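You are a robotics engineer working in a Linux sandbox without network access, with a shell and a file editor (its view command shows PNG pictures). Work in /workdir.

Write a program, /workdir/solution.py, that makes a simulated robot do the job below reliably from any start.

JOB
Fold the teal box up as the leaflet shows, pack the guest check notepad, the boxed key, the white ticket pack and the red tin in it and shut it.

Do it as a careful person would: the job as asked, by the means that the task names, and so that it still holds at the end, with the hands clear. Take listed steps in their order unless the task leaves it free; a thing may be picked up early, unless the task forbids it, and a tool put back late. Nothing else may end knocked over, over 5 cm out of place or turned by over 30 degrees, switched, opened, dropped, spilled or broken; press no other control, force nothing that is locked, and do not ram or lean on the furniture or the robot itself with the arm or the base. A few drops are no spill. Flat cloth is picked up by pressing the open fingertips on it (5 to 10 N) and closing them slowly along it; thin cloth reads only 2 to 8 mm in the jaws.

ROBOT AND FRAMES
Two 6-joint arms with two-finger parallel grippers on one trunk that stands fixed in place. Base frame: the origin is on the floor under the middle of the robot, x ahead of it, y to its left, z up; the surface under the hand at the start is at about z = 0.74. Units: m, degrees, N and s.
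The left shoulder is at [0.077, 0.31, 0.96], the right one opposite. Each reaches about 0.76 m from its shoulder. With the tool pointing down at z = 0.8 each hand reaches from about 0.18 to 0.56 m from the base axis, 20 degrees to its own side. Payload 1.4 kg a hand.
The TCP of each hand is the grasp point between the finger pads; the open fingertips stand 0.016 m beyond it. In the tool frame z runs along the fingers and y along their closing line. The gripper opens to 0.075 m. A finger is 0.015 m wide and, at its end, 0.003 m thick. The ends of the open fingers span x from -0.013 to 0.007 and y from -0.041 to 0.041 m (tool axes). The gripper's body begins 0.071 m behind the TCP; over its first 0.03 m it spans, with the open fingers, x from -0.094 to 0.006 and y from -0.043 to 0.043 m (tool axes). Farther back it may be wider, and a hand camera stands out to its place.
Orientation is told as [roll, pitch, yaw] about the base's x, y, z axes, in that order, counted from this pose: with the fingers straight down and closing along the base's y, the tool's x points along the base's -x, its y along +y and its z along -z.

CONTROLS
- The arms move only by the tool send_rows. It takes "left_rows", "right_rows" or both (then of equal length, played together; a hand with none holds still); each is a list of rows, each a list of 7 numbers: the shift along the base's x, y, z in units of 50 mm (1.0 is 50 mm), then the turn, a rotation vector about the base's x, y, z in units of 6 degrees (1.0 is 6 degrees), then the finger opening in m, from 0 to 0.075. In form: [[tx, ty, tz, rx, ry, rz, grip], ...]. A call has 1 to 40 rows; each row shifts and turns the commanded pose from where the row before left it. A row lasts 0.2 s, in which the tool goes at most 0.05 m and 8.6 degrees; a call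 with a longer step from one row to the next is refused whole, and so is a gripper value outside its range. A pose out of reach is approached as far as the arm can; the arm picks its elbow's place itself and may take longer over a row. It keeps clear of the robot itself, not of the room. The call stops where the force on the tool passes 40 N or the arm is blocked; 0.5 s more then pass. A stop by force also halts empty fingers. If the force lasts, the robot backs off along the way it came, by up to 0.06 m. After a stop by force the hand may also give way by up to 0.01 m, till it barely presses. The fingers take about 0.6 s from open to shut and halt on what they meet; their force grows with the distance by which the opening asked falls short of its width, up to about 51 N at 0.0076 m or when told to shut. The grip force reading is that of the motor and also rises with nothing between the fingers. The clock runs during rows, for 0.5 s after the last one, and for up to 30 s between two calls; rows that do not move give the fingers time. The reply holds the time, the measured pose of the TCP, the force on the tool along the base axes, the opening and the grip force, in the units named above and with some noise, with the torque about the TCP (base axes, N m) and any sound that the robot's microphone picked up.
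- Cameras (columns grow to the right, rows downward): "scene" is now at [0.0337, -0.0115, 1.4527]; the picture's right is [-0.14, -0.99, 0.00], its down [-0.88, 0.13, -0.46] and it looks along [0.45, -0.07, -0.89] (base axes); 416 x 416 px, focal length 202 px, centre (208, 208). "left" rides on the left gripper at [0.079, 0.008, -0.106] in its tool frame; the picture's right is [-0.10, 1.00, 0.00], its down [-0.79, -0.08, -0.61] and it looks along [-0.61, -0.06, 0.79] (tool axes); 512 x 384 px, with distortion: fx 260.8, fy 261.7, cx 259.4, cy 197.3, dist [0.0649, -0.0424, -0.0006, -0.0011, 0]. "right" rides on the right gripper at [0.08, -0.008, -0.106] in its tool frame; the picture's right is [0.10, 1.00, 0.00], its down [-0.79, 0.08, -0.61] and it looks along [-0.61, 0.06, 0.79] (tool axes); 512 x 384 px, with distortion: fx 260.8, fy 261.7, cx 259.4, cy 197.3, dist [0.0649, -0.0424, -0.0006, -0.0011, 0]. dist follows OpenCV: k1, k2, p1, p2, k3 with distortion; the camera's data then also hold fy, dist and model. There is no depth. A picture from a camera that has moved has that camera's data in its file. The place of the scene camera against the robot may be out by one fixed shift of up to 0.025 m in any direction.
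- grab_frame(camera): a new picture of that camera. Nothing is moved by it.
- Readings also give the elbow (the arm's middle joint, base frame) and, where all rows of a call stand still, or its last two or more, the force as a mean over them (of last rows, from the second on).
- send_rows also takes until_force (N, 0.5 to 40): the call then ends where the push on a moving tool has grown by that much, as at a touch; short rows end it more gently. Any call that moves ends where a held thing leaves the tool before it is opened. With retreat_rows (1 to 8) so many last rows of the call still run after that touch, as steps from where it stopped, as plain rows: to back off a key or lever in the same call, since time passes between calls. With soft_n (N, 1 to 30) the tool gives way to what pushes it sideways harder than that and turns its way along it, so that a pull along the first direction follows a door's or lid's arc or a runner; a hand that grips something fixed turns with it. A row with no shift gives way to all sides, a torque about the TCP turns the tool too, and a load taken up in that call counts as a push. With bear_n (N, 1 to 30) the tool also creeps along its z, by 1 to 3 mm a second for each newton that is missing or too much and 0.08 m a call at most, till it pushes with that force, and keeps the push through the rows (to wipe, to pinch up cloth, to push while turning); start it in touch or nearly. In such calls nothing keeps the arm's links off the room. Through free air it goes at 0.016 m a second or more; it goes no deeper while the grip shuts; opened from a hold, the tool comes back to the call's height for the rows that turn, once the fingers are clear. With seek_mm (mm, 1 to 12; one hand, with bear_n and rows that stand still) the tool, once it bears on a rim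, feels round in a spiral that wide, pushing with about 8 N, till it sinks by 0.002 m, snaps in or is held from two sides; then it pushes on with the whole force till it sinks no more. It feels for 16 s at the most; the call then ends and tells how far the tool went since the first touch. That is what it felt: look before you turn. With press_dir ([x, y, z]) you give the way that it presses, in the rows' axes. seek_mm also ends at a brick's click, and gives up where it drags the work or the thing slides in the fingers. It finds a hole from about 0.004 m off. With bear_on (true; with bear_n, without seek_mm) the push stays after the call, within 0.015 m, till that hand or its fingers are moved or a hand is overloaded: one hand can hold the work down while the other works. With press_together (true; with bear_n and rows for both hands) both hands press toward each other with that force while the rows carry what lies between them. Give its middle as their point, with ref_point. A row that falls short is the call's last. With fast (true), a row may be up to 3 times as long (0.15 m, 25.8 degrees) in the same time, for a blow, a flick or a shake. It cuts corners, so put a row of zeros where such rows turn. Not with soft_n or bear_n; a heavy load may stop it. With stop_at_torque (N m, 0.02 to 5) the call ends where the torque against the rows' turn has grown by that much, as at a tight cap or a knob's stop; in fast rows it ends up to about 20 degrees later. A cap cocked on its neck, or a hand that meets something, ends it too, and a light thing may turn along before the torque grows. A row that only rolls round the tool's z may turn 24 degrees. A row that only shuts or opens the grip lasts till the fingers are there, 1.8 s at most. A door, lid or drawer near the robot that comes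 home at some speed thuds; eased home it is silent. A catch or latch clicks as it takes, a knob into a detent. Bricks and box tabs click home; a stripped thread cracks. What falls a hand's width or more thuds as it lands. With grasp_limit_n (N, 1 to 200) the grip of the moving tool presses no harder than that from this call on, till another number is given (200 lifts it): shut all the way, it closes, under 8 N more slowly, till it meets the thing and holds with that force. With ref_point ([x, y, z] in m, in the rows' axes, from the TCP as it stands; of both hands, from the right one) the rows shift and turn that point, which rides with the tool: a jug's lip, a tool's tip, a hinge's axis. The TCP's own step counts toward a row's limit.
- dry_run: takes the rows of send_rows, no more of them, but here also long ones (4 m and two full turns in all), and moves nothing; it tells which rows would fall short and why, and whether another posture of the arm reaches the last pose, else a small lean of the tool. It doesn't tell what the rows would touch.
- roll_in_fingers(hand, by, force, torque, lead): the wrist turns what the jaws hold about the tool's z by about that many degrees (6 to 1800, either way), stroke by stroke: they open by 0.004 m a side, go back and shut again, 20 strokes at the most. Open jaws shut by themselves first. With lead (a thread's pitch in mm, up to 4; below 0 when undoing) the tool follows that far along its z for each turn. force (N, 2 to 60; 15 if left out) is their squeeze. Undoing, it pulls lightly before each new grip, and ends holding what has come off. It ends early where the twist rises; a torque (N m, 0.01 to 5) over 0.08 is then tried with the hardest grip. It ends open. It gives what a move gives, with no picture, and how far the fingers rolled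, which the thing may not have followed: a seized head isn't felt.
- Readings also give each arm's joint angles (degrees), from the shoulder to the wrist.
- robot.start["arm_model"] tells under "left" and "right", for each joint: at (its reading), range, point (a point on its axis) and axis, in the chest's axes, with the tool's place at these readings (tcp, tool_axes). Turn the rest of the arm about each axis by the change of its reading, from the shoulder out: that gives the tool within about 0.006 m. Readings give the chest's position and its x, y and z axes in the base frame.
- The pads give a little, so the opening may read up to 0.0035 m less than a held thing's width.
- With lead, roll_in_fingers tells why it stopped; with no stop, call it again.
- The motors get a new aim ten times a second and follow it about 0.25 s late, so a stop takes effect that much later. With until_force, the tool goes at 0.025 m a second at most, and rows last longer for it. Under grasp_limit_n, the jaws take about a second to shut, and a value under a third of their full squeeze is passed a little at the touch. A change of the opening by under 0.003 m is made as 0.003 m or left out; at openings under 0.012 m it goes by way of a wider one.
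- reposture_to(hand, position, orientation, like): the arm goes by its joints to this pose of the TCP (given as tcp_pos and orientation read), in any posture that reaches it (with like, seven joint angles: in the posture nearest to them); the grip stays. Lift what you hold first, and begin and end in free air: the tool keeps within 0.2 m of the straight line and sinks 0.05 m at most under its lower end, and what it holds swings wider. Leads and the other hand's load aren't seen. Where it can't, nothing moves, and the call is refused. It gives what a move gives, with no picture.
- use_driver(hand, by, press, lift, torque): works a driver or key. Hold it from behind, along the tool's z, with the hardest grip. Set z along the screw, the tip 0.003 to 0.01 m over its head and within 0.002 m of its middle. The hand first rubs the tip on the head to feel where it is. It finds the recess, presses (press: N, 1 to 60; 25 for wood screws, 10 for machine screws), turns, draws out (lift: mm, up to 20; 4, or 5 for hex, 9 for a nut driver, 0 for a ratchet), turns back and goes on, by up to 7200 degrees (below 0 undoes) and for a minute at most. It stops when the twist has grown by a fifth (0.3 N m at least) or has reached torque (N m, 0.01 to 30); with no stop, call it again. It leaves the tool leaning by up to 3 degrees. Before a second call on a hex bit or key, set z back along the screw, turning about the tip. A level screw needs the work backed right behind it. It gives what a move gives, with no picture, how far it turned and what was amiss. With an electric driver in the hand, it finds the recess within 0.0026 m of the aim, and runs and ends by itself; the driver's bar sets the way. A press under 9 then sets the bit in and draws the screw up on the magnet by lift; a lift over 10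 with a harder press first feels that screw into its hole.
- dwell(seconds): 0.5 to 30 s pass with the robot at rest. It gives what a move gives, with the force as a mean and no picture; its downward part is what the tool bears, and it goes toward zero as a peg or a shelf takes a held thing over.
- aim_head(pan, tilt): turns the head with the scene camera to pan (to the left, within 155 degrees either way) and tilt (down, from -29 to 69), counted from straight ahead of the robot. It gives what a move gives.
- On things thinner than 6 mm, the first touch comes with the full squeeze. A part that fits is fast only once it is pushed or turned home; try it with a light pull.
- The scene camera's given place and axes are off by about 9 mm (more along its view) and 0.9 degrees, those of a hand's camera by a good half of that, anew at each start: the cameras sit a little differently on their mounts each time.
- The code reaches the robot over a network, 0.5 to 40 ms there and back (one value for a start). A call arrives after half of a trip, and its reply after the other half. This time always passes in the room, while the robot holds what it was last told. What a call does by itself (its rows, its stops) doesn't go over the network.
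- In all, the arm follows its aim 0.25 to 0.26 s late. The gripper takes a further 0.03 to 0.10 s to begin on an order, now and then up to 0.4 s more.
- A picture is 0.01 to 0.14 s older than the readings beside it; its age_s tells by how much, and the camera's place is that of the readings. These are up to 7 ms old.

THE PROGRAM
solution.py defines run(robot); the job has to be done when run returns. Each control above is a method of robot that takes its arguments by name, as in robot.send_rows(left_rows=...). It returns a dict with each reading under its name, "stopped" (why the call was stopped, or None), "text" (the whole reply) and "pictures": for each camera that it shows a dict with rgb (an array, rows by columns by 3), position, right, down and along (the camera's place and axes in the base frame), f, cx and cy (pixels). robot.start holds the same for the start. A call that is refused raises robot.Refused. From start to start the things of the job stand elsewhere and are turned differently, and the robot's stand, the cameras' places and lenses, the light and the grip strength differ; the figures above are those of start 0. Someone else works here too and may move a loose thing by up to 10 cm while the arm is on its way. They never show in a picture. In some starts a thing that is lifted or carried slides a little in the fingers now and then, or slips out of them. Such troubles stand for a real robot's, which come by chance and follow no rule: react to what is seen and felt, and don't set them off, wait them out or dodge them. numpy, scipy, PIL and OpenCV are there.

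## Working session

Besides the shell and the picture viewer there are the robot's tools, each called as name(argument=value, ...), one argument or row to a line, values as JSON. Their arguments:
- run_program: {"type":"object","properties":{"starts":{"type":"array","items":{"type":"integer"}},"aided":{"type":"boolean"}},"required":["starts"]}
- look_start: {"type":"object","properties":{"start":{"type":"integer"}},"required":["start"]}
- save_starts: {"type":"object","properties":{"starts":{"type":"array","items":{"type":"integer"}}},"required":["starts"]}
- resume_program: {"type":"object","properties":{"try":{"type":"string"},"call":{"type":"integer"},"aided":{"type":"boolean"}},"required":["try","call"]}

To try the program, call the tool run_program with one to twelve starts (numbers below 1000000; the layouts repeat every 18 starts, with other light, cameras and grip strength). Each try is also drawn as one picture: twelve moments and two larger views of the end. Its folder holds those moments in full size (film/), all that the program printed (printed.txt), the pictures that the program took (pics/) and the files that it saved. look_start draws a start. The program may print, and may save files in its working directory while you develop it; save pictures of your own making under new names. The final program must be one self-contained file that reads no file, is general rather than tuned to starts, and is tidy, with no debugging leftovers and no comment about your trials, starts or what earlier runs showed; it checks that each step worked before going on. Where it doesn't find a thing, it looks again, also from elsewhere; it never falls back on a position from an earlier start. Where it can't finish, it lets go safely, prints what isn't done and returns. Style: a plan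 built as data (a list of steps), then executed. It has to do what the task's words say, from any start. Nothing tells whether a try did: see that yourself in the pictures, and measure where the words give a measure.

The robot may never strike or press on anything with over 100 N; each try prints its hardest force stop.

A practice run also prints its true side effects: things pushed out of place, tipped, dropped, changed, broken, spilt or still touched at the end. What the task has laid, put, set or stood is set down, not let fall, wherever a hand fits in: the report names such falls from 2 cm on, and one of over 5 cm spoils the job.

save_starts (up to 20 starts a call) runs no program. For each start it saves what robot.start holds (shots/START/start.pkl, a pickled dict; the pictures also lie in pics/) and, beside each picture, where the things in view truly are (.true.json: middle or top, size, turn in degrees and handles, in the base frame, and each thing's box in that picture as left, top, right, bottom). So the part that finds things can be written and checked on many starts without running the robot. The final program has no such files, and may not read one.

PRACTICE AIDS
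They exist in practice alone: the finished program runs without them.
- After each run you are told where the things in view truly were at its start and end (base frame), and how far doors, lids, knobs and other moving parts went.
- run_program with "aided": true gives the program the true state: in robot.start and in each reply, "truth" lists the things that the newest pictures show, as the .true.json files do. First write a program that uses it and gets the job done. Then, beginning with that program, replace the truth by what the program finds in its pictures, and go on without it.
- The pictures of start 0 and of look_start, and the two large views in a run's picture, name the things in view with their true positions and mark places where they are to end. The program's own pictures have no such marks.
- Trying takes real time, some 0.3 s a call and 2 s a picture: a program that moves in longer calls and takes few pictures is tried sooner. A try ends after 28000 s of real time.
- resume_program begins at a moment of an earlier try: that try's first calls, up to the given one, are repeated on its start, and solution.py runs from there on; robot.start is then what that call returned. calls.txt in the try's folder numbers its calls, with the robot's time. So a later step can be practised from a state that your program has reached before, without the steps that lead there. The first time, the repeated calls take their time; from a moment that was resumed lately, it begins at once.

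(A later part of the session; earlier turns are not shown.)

run_program(
  starts=[3065,3083,3048,3049,3050,3051,3052,3053,3054,3055,3056,3057],
  aided=false,
)

```text
start 3065: the program ran to its end; ended at 1423 s after 769 calls; force stops 0; side effects: none; picture: runs/114_start3065/film.png
truly, at the start (base frame, m): teal box middle [0.424, -0.185, 0.741], turned -167.0 degrees; guest check notepad middle [0.521, 0.139, 0.748], turned -79.0 degrees; teal box inside top [0.424, -0.186, 0.742], turned -167.0 degrees; boxed key middle [0.365, 0.148, 0.748], turned 172.0 degrees; white ticket pack middle [0.651, 0.155, 0.748], turned 156.0 degrees; red tin middle [0.628, 0.068, 0.748], turned -110.0 degrees; teal box right front ear middle [0.276, -0.116, 0.741], turned to -0.0 degrees (shut 90.0, open 0.0); teal box right side middle [0.299, -0.214, 0.741], turned to 0.0 degrees (shut 90.0, open 0.0); teal box front wall middle [0.4, -0.085, 0.741], turned to -0.0 degrees (shut 90.0, open 0.0); teal box wall top middle [0.393, -0.056, 0.741], turned to -0.0 degrees (shut 90.0, open 0.0); teal box inner wall middle [0.387, -0.028, 0.741], turned to -0.0 degrees (shut 90.0, open 0.0); teal box right back ear middle [0.322, -0.313, 0.741], turned to 0.0 degrees (shut 90.0, open 0.0); teal box back wall middle [0.447, -0.284, 0.741], turned to -0.0 degrees (shut 90.0, open 0.0); teal box left front ear middle [0.525, -0.057, 0.741], turned to -0.0 degrees (shut 90.0, open 0.0); teal box left side middle [0.549, -0.155, 0.741], turned to 0.0 degrees (shut 90.0, open 0.0); teal box right lid wing middle [0.355, -0.411, 0.741], turned to 0.0 degrees (shut 90.0, open 0.0)
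truly, at the end (base frame, m): red tin middle [0.418, -0.315, 0.766], turned 28.0 degrees; teal box left lid wing middle [0.339, -0.381, 0.772], turned to 94.5 degrees (shut 90.0, open 0.0); teal box left side middle [0.334, -0.385, 0.769], turned to 89.5 degrees (shut 90.0, open 0.0); teal box wall top middle [0.454, -0.418, 0.796], turned to 87.4 degrees (shut 90.0, open 0.0); teal box lid middle [0.428, -0.345, 0.794], turned to 93.5 degrees (shut 90.0, open 0.0); teal box inner wall middle [0.453, -0.416, 0.769], turned to 91.9 degrees (shut 90.0, open 0.0); teal box lid flap middle [0.452, -0.413, 0.768], turned to 86.5 degrees (shut 90.0, open 0.0); teal box front wall middle [0.455, -0.421, 0.769], turned to 89.5 degrees (shut 90.0, open 0.0); short divider middle [0.366, -0.625, 0.755], turned -90.0 degrees; teal box back wall middle [0.404, -0.279, 0.769], turned to 88.4 degrees (shut 90.0, open 0.0); short divider middle [0.4, -0.625, 0.755], turned -90.0 degrees; divider rest middle [0.4, -0.625, 0.746], turned -90.0 degrees; long divider middle [0.434, -0.625, 0.755], turned -90.0 degrees; teal box right side middle [0.525, -0.316, 0.769], turned to 89.5 degrees (shut 90.0, open 0.0); keepsake box lid middle [0.569, -0.612, 0.756], turned -88.0 degrees
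truly, parts that move: teal box right front ear turns from 90 (shut) to 0 (open) degrees: -0 at the start, -13.1 to 146 on the way, 89.6 at the end; teal box right side turns from 90 (shut) to 0 (open) degrees: 0 at the start, 0 to 144.3 on the way, 89.5 at the end; teal box front wall turns from 90 (shut) to 0 (open) degrees: -0 at the start, -0.2 to 90.6 on the way, 89.5 at the end; teal box wall top turns from 90 (shut) to 0 (open) degrees: -0 at the start, -0.7 to 89.3 on the way, 87.4 at the end; teal box inner wall turns from 90 (shut) to 0 (open) degrees: -0 at the start, -0 to 127.8 on the way, 91.9 at the end; teal box right back ear turns from 90 (shut) to 0 (open) degrees: 0 at the start, -13.1 to 141.6 on the way, 84.4 at the end; teal box back wall turns from 90 (shut) to 0 (open) degrees: -0 at the start, -1.4 to 90.4 on the way, 88.4 at the end; teal box left front ear turns from 90 (shut) to 0 (open) degrees: -0 at the start, -10.7 to 152.2 on the way, 89.6 at the end
The box is folded, packed and shut.

start 3083: the program ran to its end; ended at 1279 s after 709 calls; force stops 0; side effects: none; picture: runs/114_start3083/film.png
truly, at the start (base frame, m): teal box middle [0.424, -0.185, 0.741], turned -167.0 degrees; guest check notepad middle [0.521, 0.139, 0.748], turned -79.0 degrees; teal box inside top [0.424, -0.186, 0.742], turned -167.0 degrees; boxed key middle [0.365, 0.148, 0.748], turned 172.0 degrees; white ticket pack middle [0.651, 0.155, 0.748], turned 156.0 degrees; red tin middle [0.628, 0.068, 0.748], turned -110.0 degrees; teal box right front ear middle [0.276, -0.116, 0.741], turned to -0.0 degrees (shut 90.0, open 0.0); teal box front wall middle [0.4, -0.085, 0.741], turned to -0.0 degrees (shut 90.0, open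 0.0); teal box wall top middle [0.393, -0.056, 0.741], turned to -0.0 degrees (shut 90.0, open 0.0); teal box inner wall middle [0.387, -0.028, 0.741], turned to -0.0 degrees (shut 90.0, open 0.0); teal box right side middle [0.299, -0.214, 0.741], turned to 0.0 degrees (shut 90.0, open 0.0); teal box left front ear middle [0.525, -0.057, 0.741], turned to -0.0 degrees (shut 90.0, open 0.0); teal box right back ear middle [0.322, -0.313, 0.741], turned to 0.0 degrees (shut 90.0, open 0.0); teal box back wall middle [0.447, -0.284, 0.741], turned to -0.0 degrees (shut 90.0, open 0.0); teal box left side middle [0.549, -0.155, 0.741], turned to 0.0 degrees (shut 90.0, open 0.0); teal box left back ear middle [0.572, -0.254, 0.741], turned to 0.0 degrees (shut 90.0, open 0.0)
truly, at the end (base frame, m): red tin middle [0.431, -0.293, 0.766], turned 9.0 degrees; teal box left lid wing middle [0.35, -0.356, 0.774], turned to 95.5 degrees (shut 90.0, open 0.0); teal box left side middle [0.345, -0.36, 0.769], turned to 89.4 degrees (shut 90.0, open 0.0); teal box wall top middle [0.465, -0.395, 0.796], turned to 87.5 degrees (shut 90.0, open 0.0); teal box lid middle [0.439, -0.321, 0.795], turned to 92.8 degrees (shut 90.0, open 0.0); short divider middle [0.366, -0.625, 0.755], turned -90.0 degrees; teal box lid flap middle [0.463, -0.389, 0.771], turned to 87.1 degrees (shut 90.0, open 0.0); teal box inner wall middle [0.464, -0.392, 0.769], turned to 91.7 degrees (shut 90.0, open 0.0); teal box front wall middle [0.465, -0.397, 0.769], turned to 89.5 degrees (shut 90.0, open 0.0); short divider middle [0.4, -0.625, 0.755], turned -90.0 degrees; divider rest middle [0.4, -0.625, 0.746], turned -90.0 degrees; teal box back wall middle [0.415, -0.255, 0.769], turned to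 87.9 degrees (shut 90.0, open 0.0); long divider middle [0.434, -0.625, 0.755], turned -90.0 degrees; teal box right side middle [0.536, -0.293, 0.769], turned to 89.4 degrees (shut 90.0, open 0.0); keepsake box lid middle [0.568, -0.612, 0.756], turned -87.0 degrees
truly, parts that move: teal box right front ear turns from 90 (shut) to 0 (open) degrees: -0 at the start, -21.1 to 146.8 on the way, 89.6 at the end; teal box front wall turns from 90 (shut) to 0 (open) degrees: -0 at the start, -0.2 to 90.5 on the way, 89.5 at the end; teal box wall top turns from 90 (shut) to 0 (open) degrees: -0 at the start, -0.3 to 89.5 on the way, 87.5 at the end; teal box inner wall turns from 90 (shut) to 0 (open) degrees: -0 at the start, -0 to 130.8 on the way, 91.7 at the end; teal box right side turns from 90 (shut) to 0 (open) degrees: 0 at the start, 0 to 146.7 on the way, 89.4 at the end; teal box left front ear turns from 90 (shut) to 0 (open) degrees: -0 at the start, -17.6 to 152.4 on the way, 89.6 at the end; teal box right back ear turns from 90 (shut) to 0 (open) degrees: 0 at the start, -21 to 147.8 on the way, 83.1 at the end; teal box back wall turns from 90 (shut) to 0 (open) degrees: -0 at the start, -0.5 to 90.4 on the way, 87.9 at the end
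The box is folded, packed and shut.

start 3048: the program ran to its end; ended at 1759 s after 1028 calls; force stops 1, the hardest at 40 N; side effects: none; picture: runs/114_start3048/film.png
truly, at the start (base frame, m): teal box middle [0.387, -0.209, 0.741], turned -169.0 degrees; guest check notepad middle [0.501, 0.137, 0.748], turned 115.0 degrees; teal box inside top [0.388, -0.211, 0.742], turned -169.0 degrees; boxed key middle [0.341, 0.12, 0.748], turned -60.0 degrees; white ticket pack middle [0.621, 0.134, 0.748], turned 110.0 degrees; red tin middle [0.5, 0.003, 0.748], turned -44.0 degrees; teal box front wall middle [0.367, -0.109, 0.741], turned to -0.0 degrees (shut 90.0, open 0.0); teal box right front ear middle [0.242, -0.135, 0.741], turned to -0.0 degrees (shut 90.0, open 0.0); teal box wall top middle [0.361, -0.08, 0.741], turned to -0.0 degrees (shut 90.0, open 0.0); teal box inner wall middle [0.355, -0.051, 0.741], turned to -0.0 degrees (shut 90.0, open 0.0); teal box right side middle [0.261, -0.235, 0.741], turned to 0.0 degrees (shut 90.0, open 0.0); teal box left front ear middle [0.493, -0.085, 0.741], turned to -0.0 degrees (shut 90.0, open 0.0); teal box right back ear middle [0.282, -0.334, 0.741], turned to 0.0 degrees (shut 90.0, open 0.0); teal box back wall middle [0.408, -0.31, 0.741], turned to -0.0 degrees (shut 90.0, open 0.0); teal box left side middle [0.513, -0.184, 0.741], turned to 0.0 degrees (shut 90.0, open 0.0); teal box left back ear middle [0.533, -0.284, 0.741], turned to 0.0 degrees (shut 90.0, open 0.0)
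truly, at the end (base frame, m): white ticket pack middle [0.375, -0.402, 0.766], turned -81.0 degrees; teal box left lid wing middle [0.278, -0.392, 0.775], turned to 95.8 degrees (shut 90.0, open 0.0); teal box left side middle [0.272, -0.395, 0.769], turned to 89.3 degrees (shut 90.0, open 0.0); teal box wall top middle [0.384, -0.449, 0.796], turned to 87.8 degrees (shut 90.0, open 0.0); teal box lid middle [0.371, -0.372, 0.796], turned to 91.9 degrees (shut 90.0, open 0.0); teal box lid flap middle [0.383, -0.443, 0.773], turned to 87.9 degrees (shut 90.0, open 0.0); teal box inner wall middle [0.384, -0.446, 0.769], turned to 91.4 degrees (shut 90.0, open 0.0); teal box front wall middle [0.385, -0.451, 0.769], turned to 89.5 degrees (shut 90.0, open 0.0); teal box back wall middle [0.359, -0.303, 0.769], turned to 87.8 degrees (shut 90.0, open 0.0); teal box right lid wing middle [0.466, -0.359, 0.775], turned to 93.1 degrees (shut 90.0, open 0.0); teal box right side middle [0.472, -0.36, 0.769], turned to 89.3 degrees (shut 90.0, open 0.0); short divider middle [0.316, -0.675, 0.755], turned -90.0 degrees; short divider middle [0.35, -0.675, 0.755], turned -90.0 degrees; divider rest middle [0.35, -0.675, 0.746], turned -90.0 degrees; long divider middle [0.384, -0.675, 0.755], turned -90.0 degrees; keepsake box lid middle [0.52, -0.658, 0.756], turned -90.0 degrees
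truly, parts that move: teal box front wall turns from 90 (shut) to 0 (open) degrees: -0 at the start, -0.6 to 90.5 on the way, 89.5 at the end; teal box right front ear turns from 90 (shut) to 0 (open) degrees: -0 at the start, -23.4 to 151.3 on the way, 89.6 at the end; teal box wall top turns from 90 (shut) to 0 (open) degrees: -0 at the start, -0.2 to 88.9 on the way, 87.8 at the end; teal box inner wall turns from 90 (shut) to 0 (open) degrees: -0 at the start, -0.9 to 129.6 on the way, 91.4 at the end; teal box right side turns from 90 (shut) to 0 (open) degrees: 0 at the start, 0 to 147.5 on the way, 89.3 at the end; teal box left front ear turns from 90 (shut) to 0 (open) degrees: -0 at the start, -11.3 to 151.8 on the way, 89.6 at the end; teal box right back ear turns from 90 (shut) to 0 (open) degrees: 0 at the start, -23.3 to 150.5 on the way, 90 at the end; teal box back wall turns from 90 (shut) to 0 (open) degrees: -0 at the start, -3.8 to 90.4 on the way, 87.8 at the end
Trying again: the fingers did not get hold of the wing+.
The box is folded, packed and shut.

start 3049: the program ran to its end; ended at 1317 s after 747 calls; force stops 0; side effects: none; picture: runs/114_start3049/film.png
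truly, at the start (base frame, m): teal box middle [0.447, -0.277, 0.741], turned -9.0 degrees; guest check notepad middle [0.469, 0.109, 0.748], turned 116.0 degrees; teal box inside top [0.448, -0.275, 0.742], turned -9.0 degrees; boxed key middle [0.339, 0.009, 0.75], turned 90.0 degrees; white ticket pack middle [0.712, 0.138, 0.748], turned 96.0 degrees; red tin middle [0.598, 0.155, 0.748], turned -18.0 degrees; teal box left back ear middle [0.337, -0.156, 0.741], turned to 0.0 degrees (shut 90.0, open 0.0); teal box left side middle [0.32, -0.256, 0.741], turned to -0.0 degrees (shut 90.0, open 0.0); teal box back wall middle [0.463, -0.176, 0.741], turned to 0.0 degrees (shut 90.0, open 0.0); teal box left lid wing middle [0.362, -0.056, 0.741], turned to -0.0 degrees (shut 90.0, open 0.0); teal box lid middle [0.479, -0.078, 0.741], turned to -0.0 degrees (shut 90.0, open 0.0); teal box left front ear middle [0.305, -0.357, 0.741], turned to 0.0 degrees (shut 90.0, open 0.0); teal box front wall middle [0.431, -0.378, 0.741], turned to -0.0 degrees (shut 90.0, open 0.0); teal box wall top middle [0.427, -0.407, 0.741], turned to 0.0 degrees (shut 90.0, open 0.0); teal box right back ear middle [0.59, -0.196, 0.741], turned to 0.0 degrees (shut 90.0, open 0.0); teal box lid flap middle [0.494, 0.015, 0.741], turned to 0.0 degrees (shut 90.0, open 0.0)
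truly, at the end (base frame, m): red tin middle [0.413, -0.322, 0.766], turned 14.0 degrees; teal box left lid wing middle [0.329, -0.381, 0.774], turned to 94.7 degrees (shut 90.0, open 0.0); teal box left side middle [0.324, -0.385, 0.769], turned to 89.4 degrees (shut 90.0, open 0.0); teal box wall top middle [0.441, -0.427, 0.796], turned to 87.2 degrees (shut 90.0, open 0.0); teal box lid middle [0.42, -0.352, 0.795], turned to 92.9 degrees (shut 90.0, open 0.0); teal box lid flap middle [0.44, -0.421, 0.771], turned to 87.0 degrees (shut 90.0, open 0.0); teal box inner wall middle [0.44, -0.425, 0.769], turned to 92.1 degrees (shut 90.0, open 0.0); teal box front wall middle [0.442, -0.429, 0.769], turned to 89.5 degrees (shut 90.0, open 0.0); teal box back wall middle [0.402, -0.285, 0.769], turned to 87.9 degrees (shut 90.0, open 0.0); teal box right side middle [0.519, -0.33, 0.769], turned to 89.4 degrees (shut 90.0, open 0.0); short divider middle [0.366, -0.725, 0.755], turned -90.0 degrees; short divider middle [0.4, -0.725, 0.755], turned -90.0 degrees; divider rest middle [0.4, -0.725, 0.746], turned -90.0 degrees; long divider middle [0.434, -0.725, 0.755], turned -90.0 degrees
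truly, parts that move: teal box left back ear turns from 90 (shut) to 0 (open) degrees: 0 at the start, -13.6 to 152.6 on the way, 88.7 at the end; teal box left side turns from 90 (shut) to 0 (open) degrees: -0 at the start, -0 to 144.5 on the way, 89.4 at the end; teal box back wall turns from 90 (shut) to 0 (open) degrees: 0 at the start, -0.6 to 90.4 on the way, 87.9 at the end; teal box left lid wing turns from 90 (shut) to 0 (open) degrees: -0 at the start, -0.1 to 159.3 on the way, 94.7 at the end; teal box lid turns from 90 (shut) to 0 (open) degrees: -0 at the start, -1.6 to 92.9 on the way, 92.9 at the end; teal box left front ear turns from 90 (shut) to 0 (open) degrees: 0 at the start, -13.6 to 152.8 on the way, 89.6 at the end; teal box front wall turns from 90 (shut) to 0 (open) degrees: -0 at the start, -0.2 to 91 on the way, 89.5 at the end; teal box wall top turns from 90 (shut) to 0 (open) degrees: 0 at the start, -1.1 to 88.6 on the way, 87.2 at the end
The box is folded, packed and shut.

start 3050: the program ran to its end; ended at 1302 s after 747 calls; force stops 0; side effects: none; picture: runs/114_start3050/film.png
truly, at the start (base frame, m): teal box middle [0.376, -0.389, 0.741], turned 2.0 degrees; guest check notepad middle [0.379, 0.043, 0.748], turned 139.0 degrees; teal box inside top [0.376, -0.388, 0.742], turned 2.0 degrees; boxed key middle [0.616, 0.057, 0.748], turned 48.0 degrees; white ticket pack middle [0.5, 0.131, 0.748], turned -98.0 degrees; red tin middle [0.517, -0.064, 0.748], turned 4.0 degrees; teal box back wall middle [0.373, -0.287, 0.741], turned to -0.0 degrees (shut 90.0, open 0.0); teal box lid middle [0.37, -0.189, 0.741], turned to 0.0 degrees (shut 90.0, open 0.0); teal box left lid wing middle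 [0.251, -0.189, 0.741], turned to 0.0 degrees (shut 90.0, open 0.0); teal box left back ear middle [0.245, -0.292, 0.741], turned to 0.0 degrees (shut 90.0, open 0.0); teal box lid flap middle [0.367, -0.094, 0.741], turned to -0.0 degrees (shut 90.0, open 0.0); teal box left side middle [0.248, -0.394, 0.741], turned to 0.0 degrees (shut 90.0, open 0.0); teal box right lid wing middle [0.489, -0.181, 0.741], turned to 0.0 degrees (shut 90.0, open 0.0); teal box right back ear middle [0.501, -0.284, 0.741], turned to 0.0 degrees (shut 90.0, open 0.0); teal box right side middle [0.505, -0.385, 0.741], turned to 0.0 degrees (shut 90.0, open 0.0); teal box front wall middle [0.38, -0.492, 0.741], turned to -0.0 degrees (shut 90.0, open 0.0)
truly, at the end (base frame, m): white ticket pack middle [0.379, -0.396, 0.766], turned 101.0 degrees; red tin middle [0.362, -0.34, 0.766], turned 112.0 degrees; teal box left lid wing middle [0.274, -0.389, 0.774], turned to 89.0 degrees (shut 90.0, open 0.0); teal box left side middle [0.271, -0.392, 0.769], turned to 89.3 degrees (shut 90.0, open 0.0); teal box wall top middle [0.384, -0.444, 0.796], turned to 88.2 degrees (shut 90.0, open 0.0); teal box lid middle [0.369, -0.368, 0.796], turned to 92.3 degrees (shut 90.0, open 0.0); teal box lid flap middle [0.382, -0.438, 0.772], turned to 87.6 degrees (shut 90.0, open 0.0); teal box inner wall middle [0.383, -0.442, 0.769], turned to 91.0 degrees (shut 90.0, open 0.0); teal box front wall middle [0.384, -0.447, 0.769], turned to 89.5 degrees (shut 90.0, open 0.0); teal box back wall middle [0.356, -0.299, 0.769], turned to 87.8 degrees (shut 90.0, open 0.0); teal box right lid wing middle [0.465, -0.353, 0.774], turned to 90.5 degrees (shut 90.0, open 0.0); teal box right side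 middle [0.47, -0.354, 0.769], turned to 89.3 degrees (shut 90.0, open 0.0); short divider middle [0.316, -0.725, 0.755], turned -90.0 degrees; short divider middle [0.35, -0.725, 0.755], turned -90.0 degrees; divider rest middle [0.35, -0.725, 0.746], turned -90.0 degrees; long divider middle [0.384, -0.725, 0.755], turned -90.0 degrees
truly, parts that move: teal box back wall turns from 90 (shut) to 0 (open) degrees: -0 at the start, -0.5 to 90.4 on the way, 87.8 at the end; teal box lid turns from 90 (shut) to 0 (open) degrees: 0 at the start, -1.6 to 92.3 on the way, 92.3 at the end; teal box left lid wing turns from 90 (shut) to 0 (open) degrees: 0 at the start, 0 to 152.5 on the way, 89 at the end; teal box left back ear turns from 90 (shut) to 0 (open) degrees: 0 at the start, -13.6 to 152.5 on the way, 88.7 at the end; teal box lid flap turns from 90 (shut) to 0 (open) degrees: -0 at the start, -0.1 to 104.5 on the way, 87.6 at the end; teal box left side turns from 90 (shut) to 0 (open) degrees: 0 at the start, 0 to 144.5 on the way, 89.3 at the end; teal box right lid wing turns from 90 (shut) to 0 (open) degrees: 0 at the start, 0 to 153.7 on the way, 90.5 at the end; teal box right back ear turns from 90 (shut) to 0 (open) degrees: 0 at the start, -5.4 to 152 on the way, 88.5 at the end
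The box is folded, packed and shut.

start 3051: the program ran to its end; ended at 1358 s after 745 calls; force stops 0; side effects: none; picture: runs/114_start3051/film.png
truly, at the start (base frame, m): teal box middle [0.486, -0.332, 0.741], turned 38.0 degrees; guest check notepad middle [0.552, 0.13, 0.748], turned -171.0 degrees; teal box inside top [0.485, -0.331, 0.742], turned 38.0 degrees; boxed key middle [0.4, 0.094, 0.748], turned 91.0 degrees; white ticket pack middle [0.681, 0.037, 0.748], turned -118.0 degrees; red tin middle [0.519, 0.012, 0.748], turned -148.0 degrees; teal box lid middle [0.363, -0.174, 0.741], turned to 0.0 degrees (shut 90.0, open 0.0); teal box left lid wing middle [0.267, -0.244, 0.741], turned to 0.0 degrees (shut 90.0, open 0.0); teal box lid flap middle [0.305, -0.099, 0.741], turned to 0.0 degrees (shut 90.0, open 0.0); teal box back wall middle [0.423, -0.252, 0.741], turned to -0.0 degrees (shut 90.0, open 0.0); teal box right lid wing middle [0.454, -0.098, 0.741], turned to 0.0 degrees (shut 90.0, open 0.0); teal box left back ear middle [0.322, -0.331, 0.741], turned to 0.0 degrees (shut 90.0, open 0.0); teal box right back ear middle [0.525, -0.173, 0.741], turned to 0.0 degrees (shut 90.0, open 0.0); teal box left side middle [0.384, -0.411, 0.741], turned to 0.0 degrees (shut 90.0, open 0.0); teal box right side middle [0.587, -0.253, 0.741], turned to -0.0 degrees (shut 90.0, open 0.0); teal box front wall middle [0.549, -0.413, 0.741], turned to -0.0 degrees (shut 90.0, open 0.0)
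truly, at the end (base frame, m): white ticket pack middle [0.48, -0.34, 0.766], turned -73.0 degrees; red tin middle [0.459, -0.28, 0.766], turned -33.0 degrees; teal box left lid wing middle [0.377, -0.346, 0.775], turned to 92.3 degrees (shut 90.0, open 0.0); teal box left side middle [0.373, -0.349, 0.769], turned to 89.3 degrees (shut 90.0, open 0.0); teal box wall top middle [0.491, -0.389, 0.796], turned to 86.3 degrees (shut 90.0, open 0.0); teal box lid middle [0.468, -0.314, 0.796], turned to 92.0 degrees (shut 90.0, open 0.0); teal box lid flap middle [0.489, -0.383, 0.773], turned to 87.9 degrees (shut 90.0, open 0.0); teal box inner wall middle [0.49, -0.386, 0.769], turned to 92.9 degrees (shut 90.0, open 0.0); teal box front wall middle [0.492, -0.391, 0.769], turned to 89.5 degrees (shut 90.0, open 0.0); teal box back wall middle [0.448, -0.247, 0.769], turned to 87.8 degrees (shut 90.0, open 0.0); short divider middle [0.416, -0.675, 0.755], turned -90.0 degrees; short divider middle [0.45, -0.675, 0.755], turned -90.0 degrees; divider rest middle [0.45, -0.675, 0.746], turned -90.0 degrees; long divider middle [0.484, -0.675, 0.755], turned -90.0 degrees; teal box right lid wing middle [0.56, -0.29, 0.775], turned to 95.6 degrees (shut 90.0, open 0.0); teal box right side middle [0.567, -0.29, 0.769], turned to 89.3 degrees (shut 90.0, open 0.0)
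truly, parts that move: teal box lid turns from 90 (shut) to 0 (open) degrees: 0 at the start, -1.9 to 92 on the way, 92 at the end; teal box left lid wing turns from 90 (shut) to 0 (open) degrees: 0 at the start, 0 to 155.7 on the way, 92.3 at the end; teal box lid flap turns from 90 (shut) to 0 (open) degrees: 0 at the start, 0 to 106.7 on the way, 87.9 at the end; teal box back wall turns from 90 (shut) to 0 (open) degrees: -0 at the start, -0.9 to 90.4 on the way, 87.8 at the end; teal box right lid wing turns from 90 (shut) to 0 (open) degrees: 0 at the start, 0 to 160.8 on the way, 95.6 at the end; teal box left back ear turns from 90 (shut) to 0 (open) degrees: 0 at the start, -12.6 to 152.4 on the way, 90 at the end; teal box right back ear turns from 90 (shut) to 0 (open) degrees: 0 at the start, -12.2 to 152.6 on the way, 88.8 at the end; teal box left side turns from 90 (shut) to 0 (open) degrees: 0 at the start, 0 to 144 on the way, 89.3 at the end
The box is folded, packed and shut.

start 3052: the program ran to its end; ended at 1094 s after 633 calls; force stops 0; side effects: none; picture: runs/114_start3052/film.png
truly, at the start (base frame, m): teal box middle [0.37, -0.303, 0.741], turned 23.0 degrees; guest check notepad middle [0.447, 0.144, 0.748], turned -171.0 degrees; teal box inside top [0.37, -0.302, 0.742], turned 23.0 degrees; boxed key middle [0.303, 0.177, 0.748], turned -86.0 degrees; white ticket pack middle [0.551, 0.187, 0.748], turned 117.0 degrees; red tin middle [0.227, 0.114, 0.748], turned -7.0 degrees; teal box lid middle [0.293, -0.118, 0.741], turned to -0.0 degrees (shut 90.0, open 0.0); teal box back wall middle [0.331, -0.208, 0.741], turned to -0.0 degrees (shut 90.0, open 0.0); teal box right lid wing middle [0.401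, -0.068, 0.741], turned to 0.0 degrees (shut 90.0, open 0.0); teal box lid flap middle [0.256, -0.03, 0.741], turned to -0.0 degrees (shut 90.0, open 0.0); teal box left lid wing middle [0.182, -0.16, 0.741], turned to 0.0 degrees (shut 90.0, open 0.0); teal box right back ear middle [0.45, -0.16, 0.741], turned to 0.0 degrees (shut 90.0, open 0.0); teal box left back ear middle [0.213, -0.259, 0.741], turned to 0.0 degrees (shut 90.0, open 0.0); teal box right side middle [0.489, -0.253, 0.741], turned to 0.0 degrees (shut 90.0, open 0.0); teal box left side middle [0.252, -0.352, 0.741], turned to 0.0 degrees (shut 90.0, open 0.0); teal box front wall middle [0.41, -0.397, 0.741], turned to -0.0 degrees (shut 90.0, open 0.0)
truly, at the end (base frame, m): white ticket pack middle [0.407, -0.396, 0.766], turned 105.0 degrees; red tin middle [0.393, -0.341, 0.766], turned 18.0 degrees; teal box left lid wing middle [0.309, -0.399, 0.773], turned to 92.3 degrees (shut 90.0, open 0.0); teal box left side middle [0.305, -0.402, 0.769], turned to 89.4 degrees (shut 90.0, open 0.0); teal box wall top middle [0.422, -0.444, 0.796], turned to 87.9 degrees (shut 90.0, open 0.0); teal box lid middle [0.401, -0.369, 0.794], turned to 92.8 degrees (shut 90.0, open 0.0); teal box inner wall middle [0.421, -0.441, 0.769], turned to 91.4 degrees (shut 90.0, open 0.0); teal box front wall middle [0.423, -0.446, 0.769], turned to 89.5 degrees (shut 90.0, open 0.0); short divider middle [0.266, -0.625, 0.755], turned -90.0 degrees; short divider middle [0.3, -0.625, 0.755], turned -90.0 degrees; teal box back wall middle [0.381, -0.302, 0.769], turned to 88.6 degrees (shut 90.0, open 0.0); long divider middle [0.334, -0.625, 0.755], turned -90.0 degrees; divider rest middle [0.3, -0.625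, 0.746], turned -90.0 degrees; teal box right side middle [0.5, -0.346, 0.769], turned to 89.4 degrees (shut 90.0, open 0.0); keepsake box lid middle [0.47, -0.608, 0.756], turned -90.0 degrees
truly, parts that move: teal box lid turns from 90 (shut) to 0 (open) degrees: -0 at the start, -2.2 to 92.8 on the way, 92.8 at the end; teal box back wall turns from 90 (shut) to 0 (open) degrees: -0 at the start, -1.4 to 90.5 on the way, 88.6 at the end; teal box right lid wing turns from 90 (shut) to 0 (open) degrees: 0 at the start, 0 to 160.3 on the way, 95.1 at the end; teal box lid flap turns from 90 (shut) to 0 (open) degrees: -0 at the start, -0.1 to 112.9 on the way, 87.2 at the end; teal box left lid wing turns from 90 (shut) to 0 (open) degrees: 0 at the start, 0 to 155.7 on the way, 92.3 at the end; teal box right back ear turns from 90 (shut) to 0 (open) degrees: 0 at the start, -17.7 to 149.6 on the way, 87.4 at the end; teal box left back ear turns from 90 (shut) to 0 (open) degrees: 0 at the start, -12 to 153.1 on the way, 82.8 at the end; teal box right side turns from 90 (shut) to 0 (open) degrees: 0 at the start, 0 to 145.6 on the way, 89.4 at the end
The box is folded, packed and shut.

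start 3053: the program ran to its end; ended at 1357 s after 761 calls; force stops 1, the hardest at 40 N; side effects: none; picture: runs/114_start3053/film.png
truly, at the start (base frame, m): teal box middle [0.461, -0.283, 0.741], turned 1.0 degrees; guest check notepad middle [0.45, 0.146, 0.748], turned 33.0 degrees; boxed key middle [0.331, 0.182, 0.748], turned -72.0 degrees; white ticket pack middle [0.654, 0.215, 0.748], turned 34.0 degrees; red tin middle [0.549, 0.235, 0.748], turned -85.0 degrees; teal box left lid wing middle [0.339, -0.08, 0.741], turned to 0.0 degrees (shut 90.0, open 0.0); teal box left back ear middle [0.331, -0.183, 0.741], turned to 0.0 degrees (shut 90.0, open 0.0); teal box lid flap middle [0.456, 0.012, 0.741], turned to -0.0 degrees (shut 90.0, open 0.0); teal box lid middle [0.458, -0.082, 0.741], turned to 0.0 degrees (shut 90.0, open 0.0); teal box left side middle [0.333, -0.285, 0.741], turned to 0.0 degrees (shut 90.0, open 0.0); teal box back wall middle [0.46, -0.181, 0.741], turned to -0.0 degrees (shut 90.0, open 0.0); teal box left front ear middle [0.335, -0.386, 0.741], turned to -0.0 degrees (shut 90.0, open 0.0); teal box right lid wing middle [0.577, -0.076, 0.741], turned to 0.0 degrees (shut 90.0, open 0.0); teal box right back ear middle [0.588, -0.179, 0.741], turned to 0.0 degrees (shut 90.0, open 0.0); teal box front wall middle [0.463, -0.385, 0.741], turned to -0.0 degrees (shut 90.0, open 0.0)
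truly, at the end (base frame, m): red tin middle [0.409, -0.323, 0.766], turned -174.0 degrees; teal box left lid wing middle [0.329, -0.38, 0.773], turned to 95.3 degrees (shut 90.0, open 0.0); teal box left side middle [0.324, -0.383, 0.769], turned to 89.4 degrees (shut 90.0, open 0.0); teal box wall top middle [0.442, -0.426, 0.796], turned to 87.9 degrees (shut 90.0, open 0.0); teal box lid middle [0.42, -0.35, 0.795], turned to 93.1 degrees (shut 90.0, open 0.0); teal box inner wall middle [0.441, -0.423, 0.769], turned to 91.4 degrees (shut 90.0, open 0.0); teal box front wall middle [0.442, -0.428, 0.769], turned to 89.5 degrees (shut 90.0, open 0.0); short divider middle [0.366, -0.625, 0.755], turned -90.0 degrees; teal box back wall middle [0.401, -0.283, 0.769], turned to 87.9 degrees (shut 90.0, open 0.0); short divider middle [0.4, -0.625, 0.755], turned -90.0 degrees; divider rest middle [0.4, -0.625, 0.746], turned -90.0 degrees; long divider middle [0.434, -0.625, 0.755], turned -90.0 degrees; teal box right side middle [0.519, -0.328, 0.769], turned to 90.4 degrees (shut 90.0, open 0.0); keepsake box lid middle [0.57, -0.608, 0.756], turned -90.0 degrees
truly, parts that move: teal box left lid wing turns from 90 (shut) to 0 (open) degrees: 0 at the start, 0 to 160.7 on the way, 95.3 at the end; teal box left back ear turns from 90 (shut) to 0 (open) degrees: 0 at the start, -10.5 to 153 on the way, 88.9 at the end; teal box lid flap turns from 90 (shut) to 0 (open) degrees: -0 at the start, -0.1 to 116.4 on the way, 86.8 at the end; teal box lid turns from 90 (shut) to 0 (open) degrees: 0 at the start, -1.4 to 93.1 on the way, 93.1 at the end; teal box left side turns from 90 (shut) to 0 (open) degrees: 0 at the start, 0 to 143 on the way, 89.4 at the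 end; teal box back wall turns from 90 (shut) to 0 (open) degrees: -0 at the start, -0.6 to 90.4 on the way, 87.9 at the end; teal box left front ear turns from 90 (shut) to 0 (open) degrees: -0 at the start, -10.5 to 152.7 on the way, 89.6 at the end; teal box right lid wing turns from 90 (shut) to 0 (open) degrees: 0 at the start, 0 to 159.3 on the way, 95 at the end
The box is folded, packed and shut.

start 3054: the program ran to its end; ended at 1244 s after 714 calls; force stops 1, the hardest at 40 N; side effects: none; picture: runs/114_start3054/film.png
truly, at the start (base frame, m): teal box middle [0.342, -0.277, 0.741], turned -9.0 degrees; guest check notepad middle [0.563, 0.017, 0.748], turned -119.0 degrees; teal box inside top [0.342, -0.276, 0.742], turned -9.0 degrees; boxed key middle [0.247, 0.076, 0.748], turned -99.0 degrees; white ticket pack middle [0.398, 0.131, 0.748], turned 80.0 degrees; red tin middle [0.239, -0.055, 0.75], turned -145.0 degrees; teal box left side middle [0.215, -0.256, 0.741], turned to 0.0 degrees (shut 90.0, open 0.0); teal box left lid wing middle [0.259, -0.056, 0.741], turned to -0.0 degrees (shut 90.0, open 0.0); teal box back wall middle [0.359, -0.177, 0.741], turned to -0.0 degrees (shut 90.0, open 0.0); teal box lid flap middle [0.391, 0.014, 0.741], turned to 0.0 degrees (shut 90.0, open 0.0); teal box left back ear middle [0.232, -0.156, 0.741], turned to 0.0 degrees (shut 90.0, open 0.0); teal box front wall middle [0.325, -0.378, 0.741], turned to -0.0 degrees (shut 90.0, open 0.0); teal box left front ear middle [0.199, -0.356, 0.741], turned to -0.0 degrees (shut 90.0, open 0.0); teal box wall top middle [0.32, -0.408, 0.741], turned to -0.0 degrees (shut 90.0, open 0.0); teal box lid middle [0.375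, -0.079, 0.741], turned to 0.0 degrees (shut 90.0, open 0.0); teal box right side middle [0.469, -0.299, 0.741], turned to -0.0 degrees (shut 90.0, open 0.0)
truly, at the end (base frame, m): guest check notepad middle [0.351, -0.342, 0.75], turned -83.0 degrees; boxed key middle [0.365, -0.399, 0.75], turned -173.0 degrees; white ticket pack middle [0.362, -0.401, 0.766], turned 98.0 degrees; red tin middle [0.355, -0.341, 0.766], turned -93.0 degrees; teal box left lid wing middle [0.261, -0.386, 0.774], turned to 93.4 degrees (shut 90.0, open 0.0); teal box wall top middle [0.366, -0.448, 0.796], turned to 88.4 degrees (shut 90.0, open 0.0); teal box left side middle [0.256, -0.388, 0.769], turned to 89.3 degrees (shut 90.0, open 0.0); teal box lid middle [0.356, -0.37, 0.795], turned to 92.6 degrees (shut 90.0, open 0.0); teal box lid flap middle [0.365, -0.442, 0.771], turned to 87.3 degrees (shut 90.0, open 0.0); teal box inner wall middle [0.365, -0.445, 0.769], turned to 90.8 degrees (shut 90.0, open 0.0); teal box front wall middle [0.366, -0.45, 0.769], turned to 89.5 degrees (shut 90.0, open 0.0); teal box back wall middle [0.348, -0.301, 0.769], turned to 87.9 degrees (shut 90.0, open 0.0); teal box right side middle [0.457, -0.363, 0.769], turned to 89.3 degrees (shut 90.0, open 0.0); short divider middle [0.266, -0.725, 0.755], turned -90.0 degrees; short divider middle [0.3, -0.725, 0.755], turned -90.0 degrees; long divider middle [0.334, -0.725, 0.755], turned -90.0 degrees
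truly, parts that move: teal box left side turns from 90 (shut) to 0 (open) degrees: 0 at the start, 0 to 145.1 on the way, 89.3 at the end; teal box left lid wing turns from 90 (shut) to 0 (open) degrees: -0 at the start, -0 to 157.2 on the way, 93.4 at the end; teal box back wall turns from 90 (shut) to 0 (open) degrees: -0 at the start, -0.8 to 90.4 on the way, 87.9 at the end; teal box lid flap turns from 90 (shut) to 0 (open) degrees: 0 at the start, -0.1 to 108.2 on the way, 87.3 at the end; teal box left back ear turns from 90 (shut) to 0 (open) degrees: 0 at the start, -14.8 to 152.3 on the way, 88.6 at the end; teal box front wall turns from 90 (shut) to 0 (open) degrees: -0 at the start, -0.2 to 90.5 on the way, 89.5 at the end; teal box left front ear turns from 90 (shut) to 0 (open) degrees: -0 at the start, -14.8 to 152.4 on the way, 89.6 at the end; teal box wall top turns from 90 (shut) to 0 (open) degrees: -0 at the start, -0.3 to 89.6 on the way, 88.4 at the end
The box is folded, packed and shut.

start 3055: the program ran to its end; ended at 1258 s after 726 calls; force stops 0; side effects: none; picture: runs/114_start3055/film.png
truly, at the start (base frame, m): teal box middle [0.405, -0.343, 0.741], turned 3.0 degrees; guest check notepad middle [0.367, 0.122, 0.748], turned 31.0 degrees; teal box inside top [0.405, -0.342, 0.742], turned 3.0 degrees; boxed key middle [0.257, 0.08, 0.748], turned -89.0 degrees; white ticket pack middle [0.46, 0.024, 0.748], turned -9.0 degrees; red tin middle [0.505, 0.14, 0.748], turned 125.0 degrees; teal box lid flap middle [0.391, -0.048, 0.741], turned to -0.0 degrees (shut 90.0, open 0.0); teal box left back ear middle [0.272, -0.248, 0.741], turned to 0.0 degrees (shut 90.0, open 0.0); teal box back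 wall middle [0.4, -0.241, 0.741], turned to -0.0 degrees (shut 90.0, open 0.0); teal box left lid wing middle [0.277, -0.144, 0.741], turned to 0.0 degrees (shut 90.0, open 0.0); teal box lid middle [0.396, -0.142, 0.741], turned to 0.0 degrees (shut 90.0, open 0.0); teal box left side middle [0.277, -0.349, 0.741], turned to 0.0 degrees (shut 90.0, open 0.0); teal box right back ear middle [0.528, -0.236, 0.741], turned to 0.0 degrees (shut 90.0, open 0.0); teal box right lid wing middle [0.514, -0.133, 0.741], turned to 0.0 degrees (shut 90.0, open 0.0); teal box left front ear middle [0.282, -0.45, 0.741], turned to -0.0 degrees (shut 90.0, open 0.0); teal box right side middle [0.534, -0.337, 0.741], turned to 0.0 degrees (shut 90.0, open 0.0)
truly, at the end (base frame, m): red tin middle [0.333, -0.356, 0.766], turned -41.0 degrees; teal box wall top middle [0.336, -0.463, 0.796], turned to 87.8 degrees (shut 90.0, open 0.0); teal box left lid wing middle [0.24, -0.388, 0.774], turned to 94.0 degrees (shut 90.0, open 0.0); teal box lid middle [0.336, -0.385, 0.796], turned to 92.5 degrees (shut 90.0, open 0.0); teal box left side middle [0.235, -0.39, 0.769], turned to 89.3 degrees (shut 90.0, open 0.0); teal box lid flap middle [0.336, -0.456, 0.772], turned to 87.4 degrees (shut 90.0, open 0.0); teal box inner wall middle [0.336, -0.46, 0.769], turned to 91.4 degrees (shut 90.0, open 0.0); teal box front wall middle [0.336, -0.465, 0.769], turned to 89.5 degrees (shut 90.0, open 0.0); teal box back wall middle [0.336, -0.314, 0.769], turned to 87.9 degrees (shut 90.0, open 0.0); teal box right side middle [0.437, -0.39, 0.769], turned to 89.3 degrees (shut 90.0, open 0.0); short divider middle [0.266, -0.725, 0.755], turned -90.0 degrees; short divider middle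 [0.3, -0.725, 0.755], turned -90.0 degrees; long divider middle [0.334, -0.725, 0.755], turned -90.0 degrees; divider rest middle [0.3, -0.725, 0.746], turned -90.0 degrees; keepsake box lid middle [0.47, -0.708, 0.756], turned -90.0 degrees
truly, parts that move: teal box lid flap turns from 90 (shut) to 0 (open) degrees: -0 at the start, -0.1 to 105.5 on the way, 87.4 at the end; teal box left back ear turns from 90 (shut) to 0 (open) degrees: 0 at the start, -7 to 152.5 on the way, 88.6 at the end; teal box back wall turns from 90 (shut) to 0 (open) degrees: -0 at the start, -0.9 to 90.4 on the way, 87.9 at the end; teal box left lid wing turns from 90 (shut) to 0 (open) degrees: 0 at the start, 0 to 158.4 on the way, 94 at the end; teal box lid turns from 90 (shut) to 0 (open) degrees: 0 at the start, -1.6 to 92.5 on the way, 92.5 at the end; teal box left side turns from 90 (shut) to 0 (open) degrees: 0 at the start, 0 to 141.2 on the way, 89.3 at the end; teal box right back ear turns from 90 (shut) to 0 (open) degrees: 0 at the start, -7.9 to 148.4 on the way, 86.8 at the end; teal box right lid wing turns from 90 (shut) to 0 (open) degrees: 0 at the start, 0 to 161 on the way, 96.2 at the end
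The box is folded, packed and shut.

start 3056: the program ran to its end; ended at 1182 s after 672 calls; force stops 0; side effects: none; picture: runs/114_start3056/film.png
truly, at the start (base frame, m): teal box middle [0.384, -0.247, 0.741], turned 1.0 degrees; guest check notepad middle [0.373, 0.163, 0.748], turned -19.0 degrees; teal box inside top [0.384, -0.246, 0.742], turned 1.0 degrees; boxed key middle [0.369, 0.265, 0.748], turned 173.0 degrees; white ticket pack middle [0.54, 0.109, 0.748], turned -123.0 degrees; red tin middle [0.462, 0.166, 0.748], turned 98.0 degrees; teal box left lid wing middle [0.262, -0.044, 0.741], turned to 0.0 degrees (shut 90.0, open 0.0); teal box left back ear middle [0.254, -0.147, 0.741], turned to 0.0 degrees (shut 90.0, open 0.0); teal box lid flap middle [0.38, 0.048, 0.741], turned to -0.0 degrees (shut 90.0, open 0.0); teal box lid middle [0.381, -0.046, 0.741], turned to 0.0 degrees (shut 90.0, open 0.0); teal box back wall middle [0.383, -0.145, 0.741], turned to -0.0 degrees (shut 90.0, open 0.0); teal box left side middle [0.256, -0.249, 0.741], turned to 0.0 degrees (shut 90.0, open 0.0); teal box right lid wing middle [0.5, -0.041, 0.741], turned to 0.0 degrees (shut 90.0, open 0.0); teal box right back ear middle [0.511, -0.143, 0.741], turned to 0.0 degrees (shut 90.0, open 0.0); teal box left front ear middle [0.257, -0.35, 0.741], turned to -0.0 degrees (shut 90.0, open 0.0); teal box front wall middle [0.386, -0.349, 0.741], turned to -0.0 degrees (shut 90.0, open 0.0)
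truly, at the end (base frame, m): white ticket pack middle [0.423, -0.347, 0.766], turned 116.0 degrees; red tin middle [0.399, -0.296, 0.766], turned 131.0 degrees; teal box left lid wing middle [0.327, -0.365, 0.773], turned to 93.1 degrees (shut 90.0, open 0.0); teal box left side middle [0.323, -0.369, 0.769], turned to 89.4 degrees (shut 90.0, open 0.0); teal box wall top middle [0.446, -0.392, 0.796], turned to 87.5 degrees (shut 90.0, open 0.0); teal box lid middle [0.413, -0.321, 0.795], turned to 93.2 degrees (shut 90.0, open 0.0); short divider middle [0.266, -0.625, 0.755], turned -90.0 degrees; short divider middle [0.3, -0.625, 0.755], turned -90.0 degrees; teal box lid flap middle [0.443, -0.386, 0.77], turned to 86.7 degrees (shut 90.0, open 0.0); teal box inner wall middle [0.445, -0.389, 0.769], turned to 91.8 degrees (shut 90.0, open 0.0); teal box front wall middle [0.447, -0.394, 0.769], turned to 89.5 degrees (shut 90.0, open 0.0); long divider middle [0.334, -0.625, 0.755], turned -90.0 degrees; divider rest middle [0.3, -0.625, 0.746], turned -90.0 degrees; teal box back wall middle [0.383, -0.258, 0.769], turned to 87.9 degrees (shut 90.0, open 0.0); keepsake box lid middle [0.47, -0.608, 0.756], turned -90.0 degrees; teal box right side middle [0.507, -0.284, 0.769], turned to 89.4 degrees (shut 90.0, open 0.0)
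truly, parts that move: teal box left lid wing turns from 90 (shut) to 0 (open) degrees: 0 at the start, 0 to 157.1 on the way, 93.1 at the end; teal box left back ear turns from 90 (shut) to 0 (open) degrees: 0 at the start, -14.3 to 152.4 on the way, 90 at the end; teal box lid flap turns from 90 (shut) to 0 (open) degrees: -0 at the start, -0 to 111.9 on the way, 86.7 at the end; teal box lid turns from 90 (shut) to 0 (open) degrees: 0 at the start, -1.5 to 93.2 on the way, 93.2 at the end; teal box back wall turns from 90 (shut) to 0 (open) degrees: -0 at the start, -1.5 to 90.4 on the way, 87.9 at the end; teal box left side turns from 90 (shut) to 0 (open) degrees: 0 at the start, 0 to 144.9 on the way, 89.4 at the end; teal box right lid wing turns from 90 (shut) to 0 (open) degrees: 0 at the start, 0 to 162.5 on the way, 97.1 at the end; teal box right back ear turns from 90 (shut) to 0 (open) degrees: 0 at the start, -13.4 to 148.5 on the way, 90 at the end
The box is folded, packed and shut.

start 3057: the program ran to its end; ended at 1152 s after 670 calls; force stops 0; side effects: none; picture: runs/114_start3057/film.png
truly, at the start (base frame, m): teal box middle [0.387, -0.188, 0.741], turned -18.0 degrees; guest check notepad middle [0.439, 0.121, 0.75], turned -90.0 degrees; teal box inside top [0.387, -0.186, 0.742], turned -18.0 degrees; boxed key middle [0.315, 0.125, 0.748], turned 63.0 degrees; white ticket pack middle [0.612, 0.144, 0.748], turned 91.0 degrees; red tin middle [0.598, 0.233, 0.748], turned 119.0 degrees; teal box left side middle [0.265, -0.147, 0.741], turned to 0.0 degrees (shut 90.0, open 0.0); teal box back wall middle [0.419, -0.09, 0.741], turned to -0.0 degrees (shut 90.0, open 0.0); teal box front wall middle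 [0.355, -0.285, 0.741], turned to -0.0 degrees (shut 90.0, open 0.0); teal box left back ear middle [0.297, -0.051, 0.741], turned to 0.0 degrees (shut 90.0, open 0.0); teal box left front ear middle [0.233, -0.244, 0.741], turned to 0.0 degrees (shut 90.0, open 0.0); teal box wall top middle [0.346, -0.313, 0.741], turned to -0.0 degrees (shut 90.0, open 0.0); teal box right side middle [0.509, -0.228, 0.741], turned to -0.0 degrees (shut 90.0, open 0.0); teal box inner wall middle [0.336, -0.341, 0.741], turned to -0.0 degrees (shut 90.0, open 0.0); teal box right back ear middle [0.54, -0.131, 0.741], turned to 0.0 degrees (shut 90.0, open 0.0); teal box left lid wing middle [0.338, 0.044, 0.741], turned to 0.0 degrees (shut 90.0, open 0.0)
truly, at the end (base frame, m): red tin middle [0.38, -0.327, 0.766], turned 66.0 degrees; teal box left lid wing middle [0.302, -0.391, 0.773], turned to 96.0 degrees (shut 90.0, open 0.0); teal box left side middle [0.297, -0.396, 0.769], turned to 89.5 degrees (shut 90.0, open 0.0); teal box wall top middle [0.418, -0.425, 0.796], turned to 86.6 degrees (shut 90.0, open 0.0); teal box lid middle [0.389, -0.353, 0.794], turned to 93.5 degrees (shut 90.0, open 0.0); teal box lid flap middle [0.415, -0.42, 0.769], turned to 86.5 degrees (shut 90.0, open 0.0); teal box inner wall middle [0.417, -0.423, 0.769], turned to 92.6 degrees (shut 90.0, open 0.0); teal box front wall middle [0.419, -0.428, 0.769], turned to 89.5 degrees (shut 90.0, open 0.0); short divider middle [0.316, -0.625, 0.755], turned -90.0 degrees; teal box back wall middle [0.363, -0.288, 0.769], turned to 87.9 degrees (shut 90.0, open 0.0); short divider middle [0.35, -0.625, 0.755], turned -90.0 degrees; divider rest middle [0.35, -0.625, 0.746], turned -90.0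 degrees; long divider middle [0.384, -0.625, 0.755], turned -90.0 degrees; teal box right side middle [0.485, -0.321, 0.769], turned to 89.5 degrees (shut 90.0, open 0.0); keepsake box lid middle [0.52, -0.608, 0.756], turned -90.0 degrees
truly, parts that move: teal box left side turns from 90 (shut) to 0 (open) degrees: 0 at the start, 0 to 148 on the way, 89.5 at the end; teal box back wall turns from 90 (shut) to 0 (open) degrees: -0 at the start, -0.3 to 90.4 on the way, 87.9 at the end; teal box front wall turns from 90 (shut) to 0 (open) degrees: -0 at the start, -0.4 to 90.5 on the way, 89.5 at the end; teal box left back ear turns from 90 (shut) to 0 (open) degrees: 0 at the start, -24.7 to 152.4 on the way, 88.6 at the end; teal box left front ear turns from 90 (shut) to 0 (open) degrees: 0 at the start, -9.1 to 152.9 on the way, 89.6 at the end; teal box wall top turns from 90 (shut) to 0 (open) degrees: -0 at the start, -1 to 89 on the way, 86.6 at the end; teal box right side turns from 90 (shut) to 0 (open) degrees: -0 at the start, -0 to 150.1 on the way, 89.5 at the end; teal box inner wall turns from 90 (shut) to 0 (open) degrees: -0 at the start, -0.3 to 130.8 on the way, 92.6 at the end
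The box is folded, packed and shut.
```

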